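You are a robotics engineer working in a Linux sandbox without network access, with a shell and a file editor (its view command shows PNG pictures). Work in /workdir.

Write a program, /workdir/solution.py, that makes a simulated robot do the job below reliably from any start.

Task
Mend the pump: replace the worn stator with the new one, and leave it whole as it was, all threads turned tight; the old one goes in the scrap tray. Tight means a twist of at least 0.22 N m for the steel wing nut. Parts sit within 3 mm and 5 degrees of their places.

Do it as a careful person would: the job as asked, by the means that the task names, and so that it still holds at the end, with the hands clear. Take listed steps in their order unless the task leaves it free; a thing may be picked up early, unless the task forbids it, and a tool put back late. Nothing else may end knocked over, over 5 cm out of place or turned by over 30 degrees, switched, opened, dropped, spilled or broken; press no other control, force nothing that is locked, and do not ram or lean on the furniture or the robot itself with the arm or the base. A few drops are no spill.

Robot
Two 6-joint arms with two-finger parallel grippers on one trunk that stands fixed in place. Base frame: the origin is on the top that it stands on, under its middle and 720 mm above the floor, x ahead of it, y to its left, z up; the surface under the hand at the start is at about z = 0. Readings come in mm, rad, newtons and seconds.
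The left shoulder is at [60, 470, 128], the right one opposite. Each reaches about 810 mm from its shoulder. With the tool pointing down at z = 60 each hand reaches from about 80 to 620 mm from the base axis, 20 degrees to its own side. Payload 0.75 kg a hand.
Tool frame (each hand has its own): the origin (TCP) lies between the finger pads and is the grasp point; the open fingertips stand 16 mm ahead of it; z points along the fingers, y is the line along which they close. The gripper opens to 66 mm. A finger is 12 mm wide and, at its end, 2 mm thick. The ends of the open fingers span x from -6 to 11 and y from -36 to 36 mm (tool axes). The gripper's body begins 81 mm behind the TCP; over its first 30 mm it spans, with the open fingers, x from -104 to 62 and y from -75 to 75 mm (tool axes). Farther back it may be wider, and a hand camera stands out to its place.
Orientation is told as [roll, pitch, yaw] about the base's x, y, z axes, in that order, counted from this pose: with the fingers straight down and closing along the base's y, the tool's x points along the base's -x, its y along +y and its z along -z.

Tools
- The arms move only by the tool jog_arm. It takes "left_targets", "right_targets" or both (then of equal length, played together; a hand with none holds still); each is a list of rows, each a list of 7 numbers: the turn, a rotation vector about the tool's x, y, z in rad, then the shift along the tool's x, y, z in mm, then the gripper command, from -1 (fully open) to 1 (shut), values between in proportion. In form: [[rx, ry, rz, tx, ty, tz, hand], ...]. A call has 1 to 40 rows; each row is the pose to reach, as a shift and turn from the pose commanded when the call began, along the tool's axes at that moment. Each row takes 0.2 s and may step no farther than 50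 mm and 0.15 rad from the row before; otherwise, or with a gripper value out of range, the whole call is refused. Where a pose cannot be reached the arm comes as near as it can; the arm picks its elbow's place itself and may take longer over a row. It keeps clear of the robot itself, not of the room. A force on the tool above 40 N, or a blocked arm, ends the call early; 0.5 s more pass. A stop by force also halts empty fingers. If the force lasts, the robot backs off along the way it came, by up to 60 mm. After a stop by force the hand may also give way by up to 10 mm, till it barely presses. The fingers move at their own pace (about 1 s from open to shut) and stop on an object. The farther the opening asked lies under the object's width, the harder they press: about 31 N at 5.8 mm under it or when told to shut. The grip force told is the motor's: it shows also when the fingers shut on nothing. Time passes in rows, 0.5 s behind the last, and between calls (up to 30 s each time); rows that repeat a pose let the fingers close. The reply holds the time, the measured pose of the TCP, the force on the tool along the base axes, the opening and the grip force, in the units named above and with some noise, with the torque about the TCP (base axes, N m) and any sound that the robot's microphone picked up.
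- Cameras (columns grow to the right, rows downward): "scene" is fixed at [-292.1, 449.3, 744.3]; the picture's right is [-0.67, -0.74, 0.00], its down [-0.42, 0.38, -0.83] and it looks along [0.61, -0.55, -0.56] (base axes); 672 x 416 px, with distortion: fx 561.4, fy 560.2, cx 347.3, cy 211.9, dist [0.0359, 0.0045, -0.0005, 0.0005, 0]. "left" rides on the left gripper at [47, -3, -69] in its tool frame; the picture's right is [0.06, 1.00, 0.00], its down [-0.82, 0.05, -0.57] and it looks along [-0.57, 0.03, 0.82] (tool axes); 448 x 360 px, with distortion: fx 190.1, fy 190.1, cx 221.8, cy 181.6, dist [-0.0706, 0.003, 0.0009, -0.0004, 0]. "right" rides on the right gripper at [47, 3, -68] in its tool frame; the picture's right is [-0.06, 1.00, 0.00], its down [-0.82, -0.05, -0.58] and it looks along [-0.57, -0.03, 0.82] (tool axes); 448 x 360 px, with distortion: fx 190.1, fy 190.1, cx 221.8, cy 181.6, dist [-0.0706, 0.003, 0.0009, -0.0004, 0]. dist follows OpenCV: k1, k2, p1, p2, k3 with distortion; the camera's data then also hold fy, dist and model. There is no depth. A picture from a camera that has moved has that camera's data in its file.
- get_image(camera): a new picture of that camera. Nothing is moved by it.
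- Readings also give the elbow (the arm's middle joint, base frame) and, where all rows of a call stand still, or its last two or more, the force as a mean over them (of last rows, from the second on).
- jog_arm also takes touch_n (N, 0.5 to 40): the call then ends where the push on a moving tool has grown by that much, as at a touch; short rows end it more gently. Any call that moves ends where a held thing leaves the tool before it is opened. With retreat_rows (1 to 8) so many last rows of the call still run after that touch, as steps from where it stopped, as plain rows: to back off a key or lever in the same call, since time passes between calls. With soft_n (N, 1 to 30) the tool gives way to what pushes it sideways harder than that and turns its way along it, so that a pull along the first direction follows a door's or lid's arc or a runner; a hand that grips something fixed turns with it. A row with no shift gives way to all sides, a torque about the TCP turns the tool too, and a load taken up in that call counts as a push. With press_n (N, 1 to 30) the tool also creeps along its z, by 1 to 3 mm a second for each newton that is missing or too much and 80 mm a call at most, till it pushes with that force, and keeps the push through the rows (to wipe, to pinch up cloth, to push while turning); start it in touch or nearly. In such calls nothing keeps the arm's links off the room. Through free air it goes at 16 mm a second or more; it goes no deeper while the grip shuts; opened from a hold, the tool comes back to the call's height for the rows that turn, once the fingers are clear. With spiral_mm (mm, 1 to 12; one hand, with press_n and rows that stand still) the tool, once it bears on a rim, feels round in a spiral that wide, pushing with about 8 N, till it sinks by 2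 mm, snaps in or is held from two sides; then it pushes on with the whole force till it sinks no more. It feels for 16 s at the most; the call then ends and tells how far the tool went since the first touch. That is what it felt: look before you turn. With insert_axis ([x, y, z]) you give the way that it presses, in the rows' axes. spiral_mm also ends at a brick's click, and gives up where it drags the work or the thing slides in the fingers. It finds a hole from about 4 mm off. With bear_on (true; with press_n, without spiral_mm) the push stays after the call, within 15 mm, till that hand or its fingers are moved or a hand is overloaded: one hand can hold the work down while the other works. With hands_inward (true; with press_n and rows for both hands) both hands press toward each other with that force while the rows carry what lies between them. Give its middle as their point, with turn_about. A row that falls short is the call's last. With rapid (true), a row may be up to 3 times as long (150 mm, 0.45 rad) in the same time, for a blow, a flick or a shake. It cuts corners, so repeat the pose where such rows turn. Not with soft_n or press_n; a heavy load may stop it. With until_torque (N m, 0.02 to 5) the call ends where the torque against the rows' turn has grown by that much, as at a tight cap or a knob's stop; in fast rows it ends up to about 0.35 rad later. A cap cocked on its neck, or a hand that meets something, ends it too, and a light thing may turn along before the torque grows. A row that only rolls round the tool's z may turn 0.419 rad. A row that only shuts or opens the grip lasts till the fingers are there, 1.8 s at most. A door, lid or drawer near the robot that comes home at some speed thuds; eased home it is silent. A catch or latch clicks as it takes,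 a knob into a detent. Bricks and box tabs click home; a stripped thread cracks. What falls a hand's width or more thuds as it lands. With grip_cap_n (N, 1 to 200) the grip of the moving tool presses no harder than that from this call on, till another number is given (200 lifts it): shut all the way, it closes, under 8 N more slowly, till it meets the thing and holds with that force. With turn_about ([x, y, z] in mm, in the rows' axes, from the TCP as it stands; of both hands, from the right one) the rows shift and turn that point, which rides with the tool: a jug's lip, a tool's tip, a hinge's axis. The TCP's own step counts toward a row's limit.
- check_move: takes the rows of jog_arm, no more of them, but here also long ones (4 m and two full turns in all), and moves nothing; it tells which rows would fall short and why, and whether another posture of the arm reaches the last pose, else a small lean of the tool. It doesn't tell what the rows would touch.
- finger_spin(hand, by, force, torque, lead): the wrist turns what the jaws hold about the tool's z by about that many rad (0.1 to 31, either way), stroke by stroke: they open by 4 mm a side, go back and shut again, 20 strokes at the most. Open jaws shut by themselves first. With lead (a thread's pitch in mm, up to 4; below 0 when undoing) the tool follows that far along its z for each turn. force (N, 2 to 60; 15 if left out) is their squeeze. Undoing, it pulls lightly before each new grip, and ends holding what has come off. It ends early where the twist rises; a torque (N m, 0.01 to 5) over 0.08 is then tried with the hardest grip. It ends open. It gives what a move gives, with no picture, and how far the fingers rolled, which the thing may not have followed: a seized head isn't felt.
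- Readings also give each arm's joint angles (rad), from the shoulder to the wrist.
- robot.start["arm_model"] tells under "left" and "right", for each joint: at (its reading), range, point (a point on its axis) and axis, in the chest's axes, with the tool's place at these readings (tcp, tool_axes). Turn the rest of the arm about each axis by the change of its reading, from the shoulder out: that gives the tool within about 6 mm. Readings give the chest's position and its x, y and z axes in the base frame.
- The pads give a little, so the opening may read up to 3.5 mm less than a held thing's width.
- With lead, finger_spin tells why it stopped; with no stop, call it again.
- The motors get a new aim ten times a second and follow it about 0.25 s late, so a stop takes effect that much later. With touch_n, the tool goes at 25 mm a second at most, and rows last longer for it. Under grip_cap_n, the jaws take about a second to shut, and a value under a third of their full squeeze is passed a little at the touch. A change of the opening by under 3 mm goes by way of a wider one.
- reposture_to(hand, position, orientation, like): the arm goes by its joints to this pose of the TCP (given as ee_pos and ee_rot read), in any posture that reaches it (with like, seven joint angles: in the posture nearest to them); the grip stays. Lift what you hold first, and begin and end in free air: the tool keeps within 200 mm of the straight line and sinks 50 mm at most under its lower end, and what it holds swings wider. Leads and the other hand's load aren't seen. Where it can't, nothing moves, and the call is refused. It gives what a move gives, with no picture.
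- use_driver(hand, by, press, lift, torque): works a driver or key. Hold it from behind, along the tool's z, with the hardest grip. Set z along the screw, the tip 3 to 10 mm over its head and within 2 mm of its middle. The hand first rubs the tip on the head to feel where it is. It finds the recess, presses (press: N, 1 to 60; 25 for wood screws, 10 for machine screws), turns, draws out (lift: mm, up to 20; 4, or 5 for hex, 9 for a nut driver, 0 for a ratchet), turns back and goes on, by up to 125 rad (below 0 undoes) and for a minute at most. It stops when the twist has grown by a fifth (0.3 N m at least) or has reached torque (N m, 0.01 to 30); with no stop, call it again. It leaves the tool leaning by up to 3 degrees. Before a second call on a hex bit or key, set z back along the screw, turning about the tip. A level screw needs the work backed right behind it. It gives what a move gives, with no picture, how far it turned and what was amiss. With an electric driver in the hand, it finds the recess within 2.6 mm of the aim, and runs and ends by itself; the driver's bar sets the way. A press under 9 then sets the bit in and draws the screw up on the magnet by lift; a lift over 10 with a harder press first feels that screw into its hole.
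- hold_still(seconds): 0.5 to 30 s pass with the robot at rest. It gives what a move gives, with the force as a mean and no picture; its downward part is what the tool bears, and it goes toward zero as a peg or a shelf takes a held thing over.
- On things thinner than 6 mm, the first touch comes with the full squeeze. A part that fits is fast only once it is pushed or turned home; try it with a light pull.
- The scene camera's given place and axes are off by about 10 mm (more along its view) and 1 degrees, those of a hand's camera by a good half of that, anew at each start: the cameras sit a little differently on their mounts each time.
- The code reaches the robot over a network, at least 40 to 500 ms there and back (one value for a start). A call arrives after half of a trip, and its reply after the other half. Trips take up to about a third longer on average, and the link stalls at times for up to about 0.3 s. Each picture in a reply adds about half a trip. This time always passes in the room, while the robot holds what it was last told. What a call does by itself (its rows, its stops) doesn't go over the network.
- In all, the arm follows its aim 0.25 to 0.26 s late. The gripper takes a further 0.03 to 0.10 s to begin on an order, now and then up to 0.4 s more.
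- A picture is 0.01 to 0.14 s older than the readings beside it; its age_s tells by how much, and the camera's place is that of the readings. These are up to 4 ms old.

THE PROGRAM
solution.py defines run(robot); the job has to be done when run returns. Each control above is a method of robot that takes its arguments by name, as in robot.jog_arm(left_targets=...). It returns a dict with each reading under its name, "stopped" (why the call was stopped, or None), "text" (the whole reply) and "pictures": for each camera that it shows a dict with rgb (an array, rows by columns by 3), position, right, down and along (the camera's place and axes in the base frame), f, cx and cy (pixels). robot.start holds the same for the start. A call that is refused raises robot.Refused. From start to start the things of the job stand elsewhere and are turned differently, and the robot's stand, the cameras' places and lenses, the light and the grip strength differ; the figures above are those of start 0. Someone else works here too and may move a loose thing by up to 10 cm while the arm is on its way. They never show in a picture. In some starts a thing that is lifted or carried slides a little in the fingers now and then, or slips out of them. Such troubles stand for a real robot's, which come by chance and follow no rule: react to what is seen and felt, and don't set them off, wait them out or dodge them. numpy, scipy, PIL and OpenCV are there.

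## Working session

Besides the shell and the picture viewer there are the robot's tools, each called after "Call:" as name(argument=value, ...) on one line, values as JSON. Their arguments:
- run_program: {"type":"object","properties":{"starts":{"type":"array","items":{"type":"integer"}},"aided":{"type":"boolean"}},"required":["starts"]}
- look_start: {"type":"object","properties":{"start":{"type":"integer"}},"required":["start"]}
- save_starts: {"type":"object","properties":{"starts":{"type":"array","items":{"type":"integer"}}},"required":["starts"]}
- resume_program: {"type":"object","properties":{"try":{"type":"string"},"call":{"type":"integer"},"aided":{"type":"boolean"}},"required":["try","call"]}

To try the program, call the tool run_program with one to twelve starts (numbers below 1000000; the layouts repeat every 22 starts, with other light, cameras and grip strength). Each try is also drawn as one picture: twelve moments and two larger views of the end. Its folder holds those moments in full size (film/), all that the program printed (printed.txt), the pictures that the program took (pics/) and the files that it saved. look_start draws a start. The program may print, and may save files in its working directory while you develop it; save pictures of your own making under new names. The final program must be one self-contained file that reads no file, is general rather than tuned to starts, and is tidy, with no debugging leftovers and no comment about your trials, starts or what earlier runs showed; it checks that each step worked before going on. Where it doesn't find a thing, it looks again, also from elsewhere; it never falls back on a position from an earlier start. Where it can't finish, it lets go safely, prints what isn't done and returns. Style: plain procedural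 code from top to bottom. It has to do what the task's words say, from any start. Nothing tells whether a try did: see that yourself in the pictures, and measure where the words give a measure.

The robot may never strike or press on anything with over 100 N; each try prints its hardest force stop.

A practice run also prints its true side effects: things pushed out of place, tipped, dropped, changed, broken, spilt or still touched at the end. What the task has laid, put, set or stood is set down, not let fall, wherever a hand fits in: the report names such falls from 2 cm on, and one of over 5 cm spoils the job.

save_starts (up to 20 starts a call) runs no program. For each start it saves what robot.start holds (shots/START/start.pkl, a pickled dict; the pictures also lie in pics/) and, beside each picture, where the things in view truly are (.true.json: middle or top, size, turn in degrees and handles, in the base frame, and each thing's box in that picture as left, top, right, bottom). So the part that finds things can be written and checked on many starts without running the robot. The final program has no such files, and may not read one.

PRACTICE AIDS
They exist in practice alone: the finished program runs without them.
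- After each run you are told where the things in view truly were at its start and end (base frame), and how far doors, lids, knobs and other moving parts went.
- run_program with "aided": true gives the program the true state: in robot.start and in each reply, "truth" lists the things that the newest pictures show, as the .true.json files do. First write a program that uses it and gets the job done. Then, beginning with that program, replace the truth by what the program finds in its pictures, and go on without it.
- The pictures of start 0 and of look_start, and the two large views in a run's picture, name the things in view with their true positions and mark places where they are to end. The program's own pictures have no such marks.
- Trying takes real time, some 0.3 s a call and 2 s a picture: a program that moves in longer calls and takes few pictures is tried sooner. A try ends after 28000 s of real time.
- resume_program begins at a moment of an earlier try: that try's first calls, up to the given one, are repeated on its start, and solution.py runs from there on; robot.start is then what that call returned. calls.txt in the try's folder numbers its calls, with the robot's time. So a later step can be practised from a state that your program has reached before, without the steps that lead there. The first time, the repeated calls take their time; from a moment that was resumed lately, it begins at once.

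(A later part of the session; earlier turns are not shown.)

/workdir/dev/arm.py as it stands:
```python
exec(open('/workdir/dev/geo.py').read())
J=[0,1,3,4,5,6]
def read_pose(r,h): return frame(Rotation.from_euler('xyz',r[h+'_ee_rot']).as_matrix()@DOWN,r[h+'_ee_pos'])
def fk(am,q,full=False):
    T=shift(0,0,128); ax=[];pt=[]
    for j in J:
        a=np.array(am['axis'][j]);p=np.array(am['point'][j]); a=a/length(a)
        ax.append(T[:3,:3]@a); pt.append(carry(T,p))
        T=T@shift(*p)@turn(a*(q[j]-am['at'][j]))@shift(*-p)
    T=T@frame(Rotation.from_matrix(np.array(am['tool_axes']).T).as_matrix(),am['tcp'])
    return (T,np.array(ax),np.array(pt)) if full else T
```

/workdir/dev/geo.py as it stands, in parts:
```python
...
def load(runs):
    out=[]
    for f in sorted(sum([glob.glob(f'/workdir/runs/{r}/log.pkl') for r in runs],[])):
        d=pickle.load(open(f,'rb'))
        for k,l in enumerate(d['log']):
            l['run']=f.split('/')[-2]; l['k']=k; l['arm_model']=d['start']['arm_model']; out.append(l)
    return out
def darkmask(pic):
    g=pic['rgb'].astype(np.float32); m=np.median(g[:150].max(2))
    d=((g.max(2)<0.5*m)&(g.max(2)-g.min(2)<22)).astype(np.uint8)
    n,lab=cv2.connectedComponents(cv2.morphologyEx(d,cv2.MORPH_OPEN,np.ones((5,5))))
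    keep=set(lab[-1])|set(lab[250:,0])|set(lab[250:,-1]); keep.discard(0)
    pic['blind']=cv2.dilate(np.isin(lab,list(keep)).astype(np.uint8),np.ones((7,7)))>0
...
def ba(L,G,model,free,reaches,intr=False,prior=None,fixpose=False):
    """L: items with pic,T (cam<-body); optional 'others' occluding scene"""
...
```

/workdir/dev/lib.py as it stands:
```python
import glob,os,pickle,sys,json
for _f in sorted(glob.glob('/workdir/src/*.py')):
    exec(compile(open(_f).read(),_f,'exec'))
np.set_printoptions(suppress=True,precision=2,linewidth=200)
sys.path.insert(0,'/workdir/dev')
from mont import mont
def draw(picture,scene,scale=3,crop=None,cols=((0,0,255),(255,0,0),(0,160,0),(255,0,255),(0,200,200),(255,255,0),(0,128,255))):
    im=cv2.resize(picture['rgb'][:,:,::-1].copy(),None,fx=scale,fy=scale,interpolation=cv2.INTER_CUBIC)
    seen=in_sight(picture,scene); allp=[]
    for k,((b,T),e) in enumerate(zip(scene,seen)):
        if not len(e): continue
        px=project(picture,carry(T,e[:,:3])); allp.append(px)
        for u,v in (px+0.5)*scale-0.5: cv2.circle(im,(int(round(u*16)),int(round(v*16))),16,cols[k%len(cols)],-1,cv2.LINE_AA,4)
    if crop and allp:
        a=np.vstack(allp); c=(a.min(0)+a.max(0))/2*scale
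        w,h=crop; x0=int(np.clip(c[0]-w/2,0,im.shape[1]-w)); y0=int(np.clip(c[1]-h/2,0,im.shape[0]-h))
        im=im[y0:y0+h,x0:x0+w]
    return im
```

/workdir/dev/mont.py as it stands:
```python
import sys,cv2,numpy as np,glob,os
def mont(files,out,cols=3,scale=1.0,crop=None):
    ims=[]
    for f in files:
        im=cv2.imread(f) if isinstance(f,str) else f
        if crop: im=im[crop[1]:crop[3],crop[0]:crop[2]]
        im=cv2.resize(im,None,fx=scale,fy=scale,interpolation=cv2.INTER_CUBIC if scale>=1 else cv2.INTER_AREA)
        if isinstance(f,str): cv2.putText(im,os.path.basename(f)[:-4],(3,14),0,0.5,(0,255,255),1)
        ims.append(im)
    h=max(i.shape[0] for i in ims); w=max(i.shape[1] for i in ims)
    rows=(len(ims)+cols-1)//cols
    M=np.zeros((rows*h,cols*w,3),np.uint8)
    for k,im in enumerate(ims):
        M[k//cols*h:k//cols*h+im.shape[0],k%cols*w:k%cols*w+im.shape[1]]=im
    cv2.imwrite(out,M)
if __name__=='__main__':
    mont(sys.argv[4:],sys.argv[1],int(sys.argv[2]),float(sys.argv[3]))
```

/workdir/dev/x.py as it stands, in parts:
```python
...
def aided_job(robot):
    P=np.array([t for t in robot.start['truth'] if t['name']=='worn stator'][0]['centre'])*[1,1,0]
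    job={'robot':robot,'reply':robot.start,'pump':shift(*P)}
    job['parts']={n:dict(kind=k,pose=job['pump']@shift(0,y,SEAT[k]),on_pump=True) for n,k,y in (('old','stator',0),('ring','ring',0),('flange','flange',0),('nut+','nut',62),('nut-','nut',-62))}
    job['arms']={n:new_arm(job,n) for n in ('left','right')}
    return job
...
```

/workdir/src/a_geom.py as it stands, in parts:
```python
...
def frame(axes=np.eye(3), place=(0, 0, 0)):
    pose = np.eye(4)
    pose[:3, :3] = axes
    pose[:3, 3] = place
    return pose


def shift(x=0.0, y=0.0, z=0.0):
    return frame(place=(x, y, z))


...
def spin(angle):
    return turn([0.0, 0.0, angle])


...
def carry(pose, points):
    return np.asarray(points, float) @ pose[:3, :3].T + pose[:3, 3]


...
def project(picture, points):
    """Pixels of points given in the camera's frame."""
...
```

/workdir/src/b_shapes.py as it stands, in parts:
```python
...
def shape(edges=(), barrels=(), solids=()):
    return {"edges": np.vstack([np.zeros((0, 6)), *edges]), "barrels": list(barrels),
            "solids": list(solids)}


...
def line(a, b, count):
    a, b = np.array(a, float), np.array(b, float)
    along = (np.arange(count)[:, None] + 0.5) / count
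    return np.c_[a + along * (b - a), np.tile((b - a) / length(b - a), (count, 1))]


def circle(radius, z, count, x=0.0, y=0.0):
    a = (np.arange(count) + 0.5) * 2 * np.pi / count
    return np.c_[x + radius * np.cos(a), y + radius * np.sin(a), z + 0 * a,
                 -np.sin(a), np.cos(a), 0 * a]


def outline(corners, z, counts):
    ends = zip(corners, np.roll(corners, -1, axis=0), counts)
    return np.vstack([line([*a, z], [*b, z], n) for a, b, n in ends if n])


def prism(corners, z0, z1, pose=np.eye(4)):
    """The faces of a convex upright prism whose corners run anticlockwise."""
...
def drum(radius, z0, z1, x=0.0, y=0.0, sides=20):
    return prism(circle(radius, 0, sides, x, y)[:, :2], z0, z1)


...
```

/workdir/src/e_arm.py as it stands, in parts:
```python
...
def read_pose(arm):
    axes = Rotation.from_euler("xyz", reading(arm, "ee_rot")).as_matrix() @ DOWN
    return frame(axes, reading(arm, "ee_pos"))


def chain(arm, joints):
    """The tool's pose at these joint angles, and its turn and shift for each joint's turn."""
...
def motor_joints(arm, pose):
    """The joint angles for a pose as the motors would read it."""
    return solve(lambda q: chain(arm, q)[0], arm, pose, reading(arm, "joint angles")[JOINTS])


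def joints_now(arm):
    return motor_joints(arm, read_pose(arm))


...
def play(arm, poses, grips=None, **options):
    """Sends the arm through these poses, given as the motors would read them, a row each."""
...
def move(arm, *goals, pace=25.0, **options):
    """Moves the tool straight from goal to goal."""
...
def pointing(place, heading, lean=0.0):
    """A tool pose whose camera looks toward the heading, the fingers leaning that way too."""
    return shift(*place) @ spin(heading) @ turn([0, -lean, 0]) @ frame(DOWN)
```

Call:
run_program(starts=[9], aided=true)

```text
start 9: the program ran to its end; ended at 91 s after 55 calls; force stops 0; side effects: none; picture: runs/007_start9/film.png
truly, at the start (base frame, mm): new stator middle [206.0, 192.0, 36.0], turned -68.0 degrees; pump seal ring middle [277.0, 0.0, 122.0], turned -90.0 degrees; pump outlet flange middle [277.0, 0.0, 153.0], turned -90.0 degrees; steel wing nut middle [277.0, 62.0, 151.0], turned -90.0 degrees; steel wing nut middle [277.0, -62.0, 151.0], turned -90.0 degrees; worn stator middle [277.0, 0.0, 80.0], turned -90.0 degrees; scrap tray top [302.0, -259.0, 4.0], turned -101.0 degrees; scrap tray middle [302.0, -259.0, 20.0], turned -101.0 degrees; mould yoke middle [325.0, 369.0, 9.0], turned -90.0 degrees
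truly, at the end (base frame, mm): new stator middle [206.0, 192.0, 36.0], turned -68.0 degrees; pump seal ring middle [277.0, 0.0, 122.0], turned -90.0 degrees; pump outlet flange middle [277.0, 0.0, 153.0], turned -90.0 degrees; steel wing nut middle [277.0, 62.0, 151.0], turned -90.0 degrees; steel wing nut middle [277.0, -62.0, 151.0], turned -90.0 degrees; worn stator middle [277.0, 0.0, 80.0], turned -90.0 degrees; scrap tray top [302.0, -259.0, 4.0], turned -101.0 degrees; scrap tray middle [302.0, -259.0, 20.0], turned -101.0 degrees; mould yoke middle [325.0, 369.0, 9.0], turned -90.0 degrees; mould yoke middle [325.0, 425.0, 9.0], turned -90.0 degrees; mould partition middle [242.0, 487.0, 29.0], turned -90.0 degrees; mould partition middle [328.0, 487.0, 29.0], turned -90.0 degrees; mould partition middle [242.0, 529.0, 29.0], turned -90.0 degrees; mould partition middle [328.0, 529.0, 29.0], turned -90.0 degrees; mould partition middle [242.0, 571.0, 29.0], turned -90.0 degrees; mould partition middle [328.0, 571.0, 29.0], turned -90.0 degrees
0.2] [-1.4, -2.3, -0.4]
 fix r 0.8 surprise [-0.1, -0.1, 0.1] [-0.0, -0.2, 0.1]
 fix r 0.79 surprise [-0.0, 0.1, -0.1] [-0.1, -0.2, 0.2]
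 fix r 0.81 surprise [-0.0, 0.1, 0.0] [0.2, -0.4, -1.1]
lag [3.0, -2.0, -2.0, -1.0, -6.0, -3.0]
0 [0.0, -1.0, -4.0, -0.0, -2.0, 0.0] [-0.7, -1.0, -0.6]
4 [1.0, -0.0, -3.0, -1.0, 2.0, 3.0] [-0.4, -1.5, -0.5]
8 [6.0, -0.0, -3.0, -1.0, 2.0, 6.0] [-1.1, -1.8, -1.1]
12 [7.0, 8.0, 8.0, 6.0, 15.0, 10.0] [-1.3, -3.1, -0.8]
16 [13.0, 8.0, 7.0, 7.0, 14.0, 16.0] [-1.1, -2.3, -0.7]
20 [16.0, 16.0, 13.0, 13.0, 20.0, 19.0] [-1.6, -3.0, -1.1]
24 [21.0, 19.0, 16.0, 26.0, 21.0, 22.0] [-1.0, -2.7, -0.9]
24 [21.0, 19.0, 17.0, 26.0, 22.0, 22.0] [-1.2, -2.6, -0.8]
20 [22.0, 18.0, 15.0, 20.0, 19.0, 24.0] [-1.1, -2.3, -1.1]
16 [21.0, 19.0, 17.0, 17.0, 17.0, 21.0] [-0.4, -0.3, -0.3]
12 [14.0, 19.0, 15.0, 18.0, 10.0, 14.0] [0.0, 0.9, 0.4]
8 [11.0, 20.0, 15.0, 13.0, 9.0, 9.0] [0.8, 2.3, 0.7]
4 [9.0, 19.0, 4.0, 6.0, -2.0, 6.0] [1.6, 3.5, 1.2]
0 [2.0, 17.0, 3.0, 6.0, -2.0, -0.0] [1.4, 3.1, 0.4]
-4 [2.0, 17.0, 2.0, -2.0, -1.0, -1.0] [0.7, 2.0, 0.1]
-8 [-4.0, 11.0, -2.0, -3.0, -6.0, -7.0] [2.0, 3.6, 1.1]
-12 [-8.0, 11.0, -1.0, -8.0, -4.0, -11.0] [0.8, 2.3, -0.1]
-16 [-13.0, 5.0, -5.0, -14.0, -11.0, -13.0] [1.5, 3.0, 0.7]
-20 [-16.0, -4.0, -16.0, -14.0, -19.0, -17.0] [1.5, 3.6, 0.6]
-24 [-19.0, -5.0, -17.0, -20.0, -21.0, -20.0] [1.0, 3.1, 0.7]
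-24 [-19.0, -6.0, -18.0, -22.0, -21.0, -20.0] [1.6, 3.1, 0.4]
-20 [-19.0, -6.0, -17.0, -22.0, -21.0, -20.0] [1.1, 1.8, 0.3]
-16 [-18.0, -7.0, -19.0, -22.0, -19.0, -20.0] [-0.0, 0.0, -0.4]
-12 [-14.0, -7.0, -17.0, -16.0, -11.0, -16.0] [-0.9, -1.6, -1.0]
-8 [-12.0, -7.0, -15.0, -11.0, -7.0, -11.0] [-0.8, -1.9, -1.2]
-4 [-8.0, -7.0, -11.0, -5.0, -2.0, -7.0] [-0.9, -2.6, -1.1]
0 [-3.0, -5.0, -8.0, -5.0, -0.0, -2.0] [-1.1, -2.6, -1.0]
rest [-2.0, -5.0, -7.0, -5.0, -2.0, -2.0]
rest [-2.0, -4.0, -6.0, -5.0, -2.0, -2.0]
rest [-1.0, -3.0, -3.0, -5.0, -1.0, -1.0]
 fix r 0.82 surprise [0.1, -0.0, 0.0] [0.1, -0.0, 0.5]
 fix r 0.84 surprise [-0.1, 0.0, -0.1] [0.1, 0.3, 0.1]
aim [278.8, -63.7, 199.5] read [278.5, -63.6, 200.7]
stopped in row 14 (right hand): the force on the tool changed by as much as was asked; the commanded pose now lies on the row's line, as far along as the tool got
read [278.4, -63.4, 169.0] true [-0.6, -61.8, 169.7] [-0.9, -1.6, -0.7]
 fix r 0.81 surprise [0.1, -0.0, 0.0] [0.1, 0.1, 0.0]
true [-0.5, -61.7, 169.7]
null [277.7, -64.3, 169.0] [-1.1, -2.0, -0.7]
up20 [277.7, -64.5, 188.2] [-1.0, -1.8, -0.9]
```

```bash
cd /workdir
cat > solution.py <<'EOF'
exec(open('/workdir/dev/x.py').read())
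def run(robot):
    job=aided_job(robot); P=job['pump'][:3,3]
    L,R=job['arms']['left'],job['arms']['right']
    move(L,pointing([260,300,300],0))
    rng=np.random.default_rng(0); log=[]
    def err(T): g=gap(T,read_pose(R)); return g
    def rec(tag,T): log.append((tag,err(T),joints_now(R)-motor_joints(R,T),joints_now(R)-motor_joints(R,R['aim'])))
    for trial in range(5):
        T=pointing([277,-62-40*trial,215]+rng.normal(0,3,3),1.0+0.2*trial)
        q=motor_joints(R,T)
        move(R,shift(*rng.normal(0,15,2),20)@T); move(R,T); rec('plain',T)
        for k in range(4):
            a=motor_joints(R,R['aim']); play(R,[chain(R,a+q-joints_now(R))[0]]*2); rec(f'int{k}',T)
        for name,amp,n in (('dA',[10,30,22,12,12,10],14),('dB',[14,40,28,14,14,12],24)):
            move(R,shift(*rng.normal(0,10,2),10)@T)
            move(R,T)
            play(R,[chain(R,q+np.array(amp)*[1,1,-1,1,1,1]/1000*(1-k/n)*(-1)**k)[0] for k in range(n+1)]); rec(name,T)
        for name,n,back in (('ilc_slow',5,np.zeros(6)),('ilc_fast',1,np.zeros(6)),('ilc_all',2,np.array([20,0,0,25,0,20])/1000)):
            c=np.zeros(6)
            qu=motor_joints(R,shift(0,0,22)@T)+back
            for k in range(5):
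                up=[chain(R,qu+c)[0]]*3
                play(R,up+[chain(R,qu+(q-qu)*(i+1)/n+c)[0] for i in range(n)]+[chain(R,q+c)[0]]); rec(f'{name}{k}',T)
                c+=(q-joints_now(R))*(1 if k==0 else 0.6)
    pickle.dump(log,open('log.pkl','wb'))
EOF
```

```text
(no output)
```

Call:
run_program(starts=[9,0], aided=true)

```text
start 9: the program ran to its end; ended at 262 s after 136 calls; force stops 0; side effects: none; picture: runs/008_start9/film.png
truly, at the start (base frame, mm): new stator middle [206.0, 192.0, 36.0], turned -68.0 degrees; pump seal ring middle [277.0, 0.0, 122.0], turned -90.0 degrees; pump outlet flange middle [277.0, 0.0, 153.0], turned -90.0 degrees; steel wing nut middle [277.0, 62.0, 151.0], turned -90.0 degrees; steel wing nut middle [277.0, -62.0, 151.0], turned -90.0 degrees; worn stator middle [277.0, 0.0, 80.0], turned -90.0 degrees; scrap tray top [302.0, -259.0, 4.0], turned -101.0 degrees; scrap tray middle [302.0, -259.0, 20.0], turned -101.0 degrees; mould yoke middle [325.0, 369.0, 9.0], turned -90.0 degrees
truly, at the end (base frame, mm): new stator middle [206.0, 192.0, 36.0], turned -68.0 degrees; pump seal ring middle [277.0, 0.0, 122.0], turned -90.0 degrees; pump outlet flange middle [277.0, 0.0, 153.0], turned -90.0 degrees; steel wing nut middle [277.0, 62.0, 151.0], turned -90.0 degrees; steel wing nut middle [277.0, -62.0, 151.0], turned -90.0 degrees; worn stator middle [277.0, 0.0, 80.0], turned -90.0 degrees; scrap tray top [302.0, -259.0, 4.0], turned -101.0 degrees; scrap tray middle [302.0, -259.0, 20.0], turned -101.0 degrees; mould yoke middle [325.0, 369.0, 9.0], turned -90.0 degrees; mould yoke middle [325.0, 425.0, 9.0], turned -90.0 degrees; mould partition middle [242.0, 487.0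, 29.0], turned -90.0 degrees; mould partition middle [328.0, 487.0, 29.0], turned -90.0 degrees; mould partition middle [242.0, 529.0, 29.0], turned -90.0 degrees; mould partition middle [328.0, 529.0, 29.0], turned -90.0 degrees; mould partition middle [242.0, 571.0, 29.0], turned -90.0 degrees; mould partition middle [328.0, 571.0, 29.0], turned -90.0 degrees

start 0: the program ran to its end; ended at 251 s after 136 calls; force stops 0; side effects: none; picture: runs/008_start0/film.png
truly, at the start (base frame, mm): new stator middle [370.0, 200.0, 36.0], turned -101.0 degrees; pump seal ring middle [277.0, 0.0, 122.0], turned -90.0 degrees; pump outlet flange middle [277.0, 0.0, 153.0], turned -90.0 degrees; steel wing nut middle [277.0, 62.0, 151.0], turned -90.0 degrees; steel wing nut middle [277.0, -62.0, 151.0], turned -90.0 degrees; worn stator middle [277.0, 0.0, 80.0], turned -90.0 degrees; scrap tray top [219.0, -249.0, 4.0], turned -120.0 degrees; scrap tray middle [219.0, -249.0, 20.0], turned -120.0 degrees; mould yoke middle [325.0, 369.0, 9.0], turned -90.0 degrees
truly, at the end (base frame, mm): new stator middle [370.0, 200.0, 36.0], turned -101.0 degrees; pump seal ring middle [277.0, 0.0, 122.0], turned -90.0 degrees; pump outlet flange middle [277.0, 0.0, 153.0], turned -90.0 degrees; steel wing nut middle [277.0, 62.0, 151.0], turned -90.0 degrees; steel wing nut middle [277.0, -62.0, 151.0], turned -90.0 degrees; worn stator middle [277.0, 0.0, 80.0], turned -90.0 degrees; scrap tray top [219.0, -249.0, 4.0], turned -120.0 degrees; scrap tray middle [219.0, -249.0, 20.0], turned -120.0 degrees; mould yoke middle [325.0, 369.0, 9.0], turned -90.0 degrees; mould yoke middle [325.0, 425.0, 9.0], turned -90.0 degrees; mould partition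 middle [242.0, 487.0, 29.0], turned -90.0 degrees; mould partition middle [328.0, 487.0, 29.0], turned -90.0 degrees; pump leaflet middle [537.0, -417.0, 133.0], turned -88.0 degrees; mould partition middle [242.0, 529.0, 29.0], turned -90.0 degrees; mould partition middle [328.0, 529.0, 29.0], turned -90.0 degrees; mould partition middle [242.0, 571.0, 29.0], turned -90.0 degrees
```

```bash
cd /workdir; cat > dev/poslog.py <<'EOF'
import pickle,glob,sys,numpy as np
np.set_printoptions(suppress=True,precision=1,linewidth=200)
L=sum([pickle.load(open(f,'rb')) for f in glob.glob(sys.argv[1])],[])
for t in dict.fromkeys(l[0] for l in L):
    e=np.array([l[1] for l in L if l[0]==t]); j=np.array([l[2] for l in L if l[0]==t])*1000; g=np.array([l[3] for l in L if l[0]==t])*1000
    print(t.ljust(10),'xyz rms',np.sqrt((e[:,3:]**2).mean(0)),'xy max',np.hypot(e[:,3],e[:,4]).max().round(1),'joint rms',np.sqrt((j**2).mean(0)),'lag',g.mean(0))
EOF
python3 dev/poslog.py 'runs/008_*/log.pkl'
```

```text
plain      xyz rms [2.6 1.5 3.4] xy max 4.3 joint rms [ 5.8 10.  10.3  2.7  5.4  6.9] lag [-2.  -2.8  1.3  1.3 -2.6 -1.9]
int0       xyz rms [0.7 0.7 1.4] xy max 1.5 joint rms [2.2 3.  3.7 1.8 3.  3.2] lag [-2.7 -1.1  3.2  1.8 -4.7 -1.5]
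int1       xyz rms [1.  0.8 1.4] xy max 1.9 joint rms [2.8 3.5 5.  2.8 3.6 4.4] lag [-2.6  0.4  4.9  3.  -4.4 -0.2]
int2       xyz rms [1.  1.  1.8] xy max 2.0 joint rms [3.2 4.2 5.  3.9 4.9 3.2] lag [-1.9  2.3  6.2  3.2 -2.   0.4]
int3       xyz rms [1.  0.7 1.9] xy max 2.2 joint rms [2.4 4.2 2.9 2.5 2.9 2.1] lag [-1.3  4.1  7.   2.1 -3.7 -0.2]
dA         xyz rms [0.7 0.7 2.9] xy max 1.6 joint rms [1.9 4.7 5.2 2.9 5.1 2.5] lag [ 0.1  3.5  4.5  1.6 -3.2 -1.5]
dB         xyz rms [0.9 0.6 2.2] xy max 1.9 joint rms [1.8 3.1 6.2 2.8 4.1 2.7] lag [ 0.2  1.5  4.8  2.2 -2.8 -0.9]
ilc_slow0  xyz rms [0.6 1.4 0.9] xy max 2.1 joint rms [1.8 3.9 5.5 2.9 3.1 2.5] lag [ 0.1  2.  -4.4  2.1 -1.2 -0.6]
ilc_slow1  xyz rms [0.3 0.8 2.3] xy max 1.5 joint rms [1.5 3.6 6.2 2.2 5.5 2.2] lag [-0.4  3.9 -3.5  4.1 -2.3 -1.8]
ilc_slow2  xyz rms [0.6 0.5 1.9] xy max 1.9 joint rms [1.4 3.  4.4 3.5 3.3 2.1] lag [-0.7  4.2 -3.7  3.4 -2.  -1.9]
ilc_slow3  xyz rms [0.4 0.7 1.5] xy max 1.5 joint rms [0.8 2.2 4.7 2.4 4.3 2. ] lag [-0.4  4.2 -3.8  2.  -0.6 -1.8]
ilc_slow4  xyz rms [0.6 0.5 1.6] xy max 1.3 joint rms [1.2 1.9 5.  2.5 2.8 2. ] lag [-0.3  4.2 -6.6  1.3  0.5 -1.8]
ilc_fast0  xyz rms [0.7 1.1 1.4] xy max 1.8 joint rms [1.4 2.8 4.7 2.5 3.  2.2] lag [-0.6  0.8 -3.7  0.9 -1.7 -0.7]
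ilc_fast1  xyz rms [0.4 0.5 1.5] xy max 1.3 joint rms [1.5 2.6 3.8 1.9 4.8 2.8] lag [-1.1  1.6 -3.5  1.5 -1.5 -1. ]
ilc_fast2  xyz rms [0.6 0.7 1.1] xy max 1.7 joint rms [0.9 3.4 3.8 1.9 2.3 3. ] lag [-0.8  2.2 -4.3  0.9 -1.3 -0.3]
ilc_fast3  xyz rms [0.4 0.6 1.9] xy max 1.5 joint rms [1.2 3.6 6.  2.  4.3 2.7] lag [-0.8  3.4 -7.1  1.   0.7 -0.3]
ilc_fast4  xyz rms [0.4 0.6 2. ] xy max 1.4 joint rms [1.  2.9 5.6 1.9 5.  2.5] lag [-0.6  4.3 -5.4  2.1 -0.6 -1.5]
ilc_all0   xyz rms [1.1 2.4 2.3] xy max 3.3 joint rms [3.7 4.9 6.5 4.8 4.5 3.9] lag [ 3.4  2.  -4.2  3.2 -1.8  2.9]
ilc_all1   xyz rms [0.9 0.8 2.1] xy max 1.9 joint rms [2.8 2.3 6.1 3.8 3.8 3.5] lag [ 3.4  2.9 -2.4  5.  -2.3  2. ]
ilc_all2   xyz rms [0.6 0.8 1.7] xy max 1.9 joint rms [2.5 2.1 3.5 2.3 3.9 2.2] lag [ 3.   3.3 -3.4  5.  -2.1  2.5]
ilc_all3   xyz rms [0.9 0.7 1.6] xy max 1.8 joint rms [2.1 1.9 4.9 2.5 3.  2.8] lag [ 3.3  3.4 -1.   5.3 -3.1  2.4]
ilc_all4   xyz rms [0.8 0.6 1.4] xy max 1.9 joint rms [2.4 1.2 4.9 2.3 3.5 4.1] lag [ 4.3  3.  -2.2  4.4 -2.1  3.8]
```

```bash
cd /workdir; cat > /tmp/nut.py <<'EOF'
exec(open('/workdir/dev/arm.py').read())
PS={(l['run'],l['k']):l for l in pickle.load(open('/workdir/dev/poses005.pkl','rb'))}
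L=[l for l in load(['005_start0','005_start3','005_start4']) if l['k']%26 in (5,14,20,22)]
def rect(l,plane,s=10):
    T=PS[l['run'],l['k']]['T']; y=62 if l['hand']=='left' else -62
    a,b=np.meshgrid(np.arange(-25,25,1/s),np.arange(28,-5,-1/s))
    if plane=='side': X=np.c_[-2.3+0*a.ravel(),y+a.ravel(),140+b.ravel()]
    else: X=np.c_[b.ravel()-12,y+a.ravel(),163+0*a.ravel()]
    m=project(l['pic'],carry(T,X)).reshape(*a.shape,2).astype(np.float32)
    im=cv2.remap(l['pic']['rgb'][:,:,::-1].copy(),m,None,cv2.INTER_CUBIC)
    im=cv2.normalize(im,None,0,255,cv2.NORM_MINMAX)
    for k in range(-20,21,5): im[:,int((k+25)*s)][::6]=(0,0,255)
    for k in (range(0,26,5) if plane=='side' else (7,12,17)): im[int((28-k)*s)][::6]=(0,0,255)
    return im
ims=[rect(l,'side') for l in L if l['k']%26==20]+[rect(l,'top') for l in L if l['k']==5]
mont(ims,'/tmp/a.png',3)
EOF
python3 /tmp/nut.py
```

```text
(no output)
```

View /tmp/a.png

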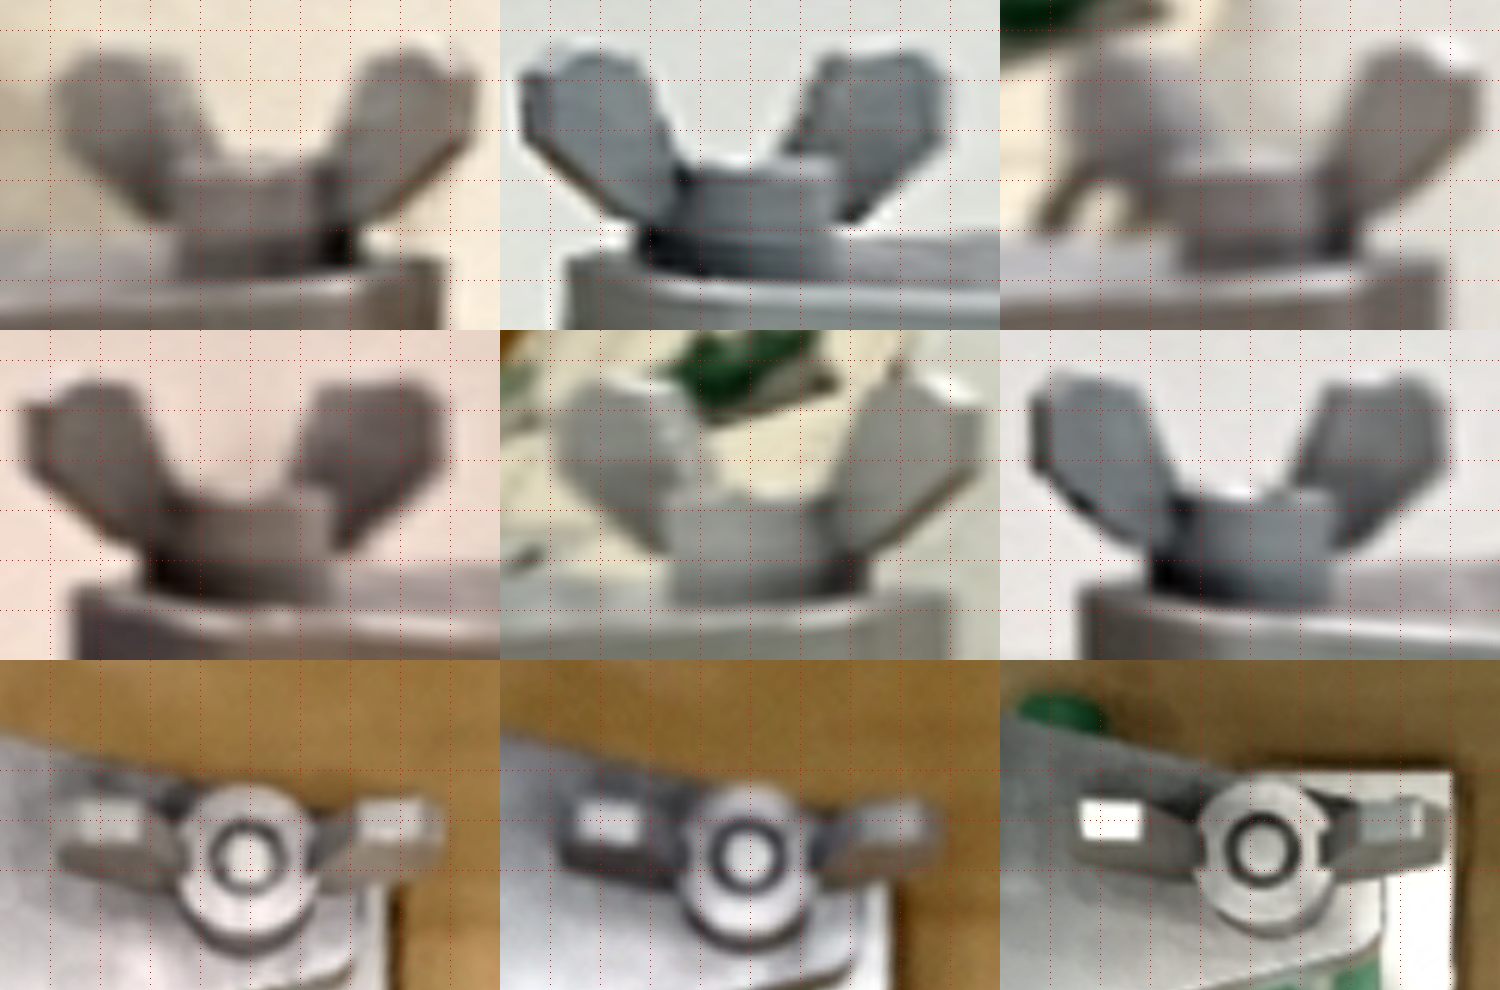

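```bash
cd /workdir; cat > dev/nutfit.py <<'EOF'
exec(open('/workdir/dev/arm.py').read())
PS={(l['run'],l['k']):l for l in pickle.load(open('/workdir/dev/poses005.pkl','rb'))}
L=[l for l in load(['005_start*']) if l['k']%26>=5]
N=dict(t=2.1,tb=2.2,r0=8,z0=5,r1=20,z1=15,z2=20.5,r3=17,z3=23,r4=11,r5=6.5,hub=7.9,hz=11.2,hole=4.2,hb=7.9)
def nm(n):
    w=np.array([[n['r0'],n['z0']],[n['r1'],n['z1']],[n['r1'],n['z2']],[n['r3'],n['z3']],[n['r4'],n['z3']],[n['r5'],n['hz']]])
    e=[circle(n['hub'],n['hz'],24),circle(n['hb'],0,20),circle(n['hole'],n['hz'],12)]; s=[drum(n['hub'],0,n['hz'],sides=12)]
    for side in (0,np.pi):
        T=spin(side)@frame([[0,0,1],[1,0,0],[0,1,0]])
        l=np.vstack([outline(w,x,[6,3,2,3,6,0]) for x in (-n['t'],n['t'])]+[line([*c,-n['t']],[*c,n['t']],2) for c in w[1:5]])
        e.append(np.c_[carry(T,l[:,:3]),l[:,3:]@T[:3,:3].T]); s.append(prism(w,-n['t'],n['t'],T))
    return shape(e,[(0,0,n['hub'],1,n['hz']-1,4)],s)
for l in L:
    darkmask(l['pic']); T=PS[l['run'],l['k']]['T']; y=62 if l['hand']=='left' else -62
    l['T']=T@shift(0,y,140); l['others']=[(SHAPES['flange'],T@shift(0,0,128))]; l['sig']=[1e-4]*3+[1e-2]*3
L=[l for l in L if l['T'][2,3]<190]; print(len(L))
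N=ba(L,N,nm,[k for k in N if k!='tb'],[1.5,1,1,1,1,1])
print({k:round(float(v),2) for k,v in N.items()})
EOF
python3 dev/nutfit.py
```

```text
220
1.5 median res 0.366 max step 0.895
1 median res 0.305 max step 0.35
1 median res 0.29 max step 0.141
1 median res 0.283 max step 0.059
1 median res 0.282 max step 0.028
1 median res 0.281 max step 0.014
{'t': 1.95, 'tb': 2.2, 'r0': 8.88, 'z0': 4.02, 'r1': 19.9, 'z1': 13.51, 'z2': 20.44, 'r3': 17.13, 'z3': 22.57, 'r4': 10.98, 'r5': 6.33, 'hub': 7.95, 'hz': 11.35, 'hole': 4.24, 'hb': 7.78}
```

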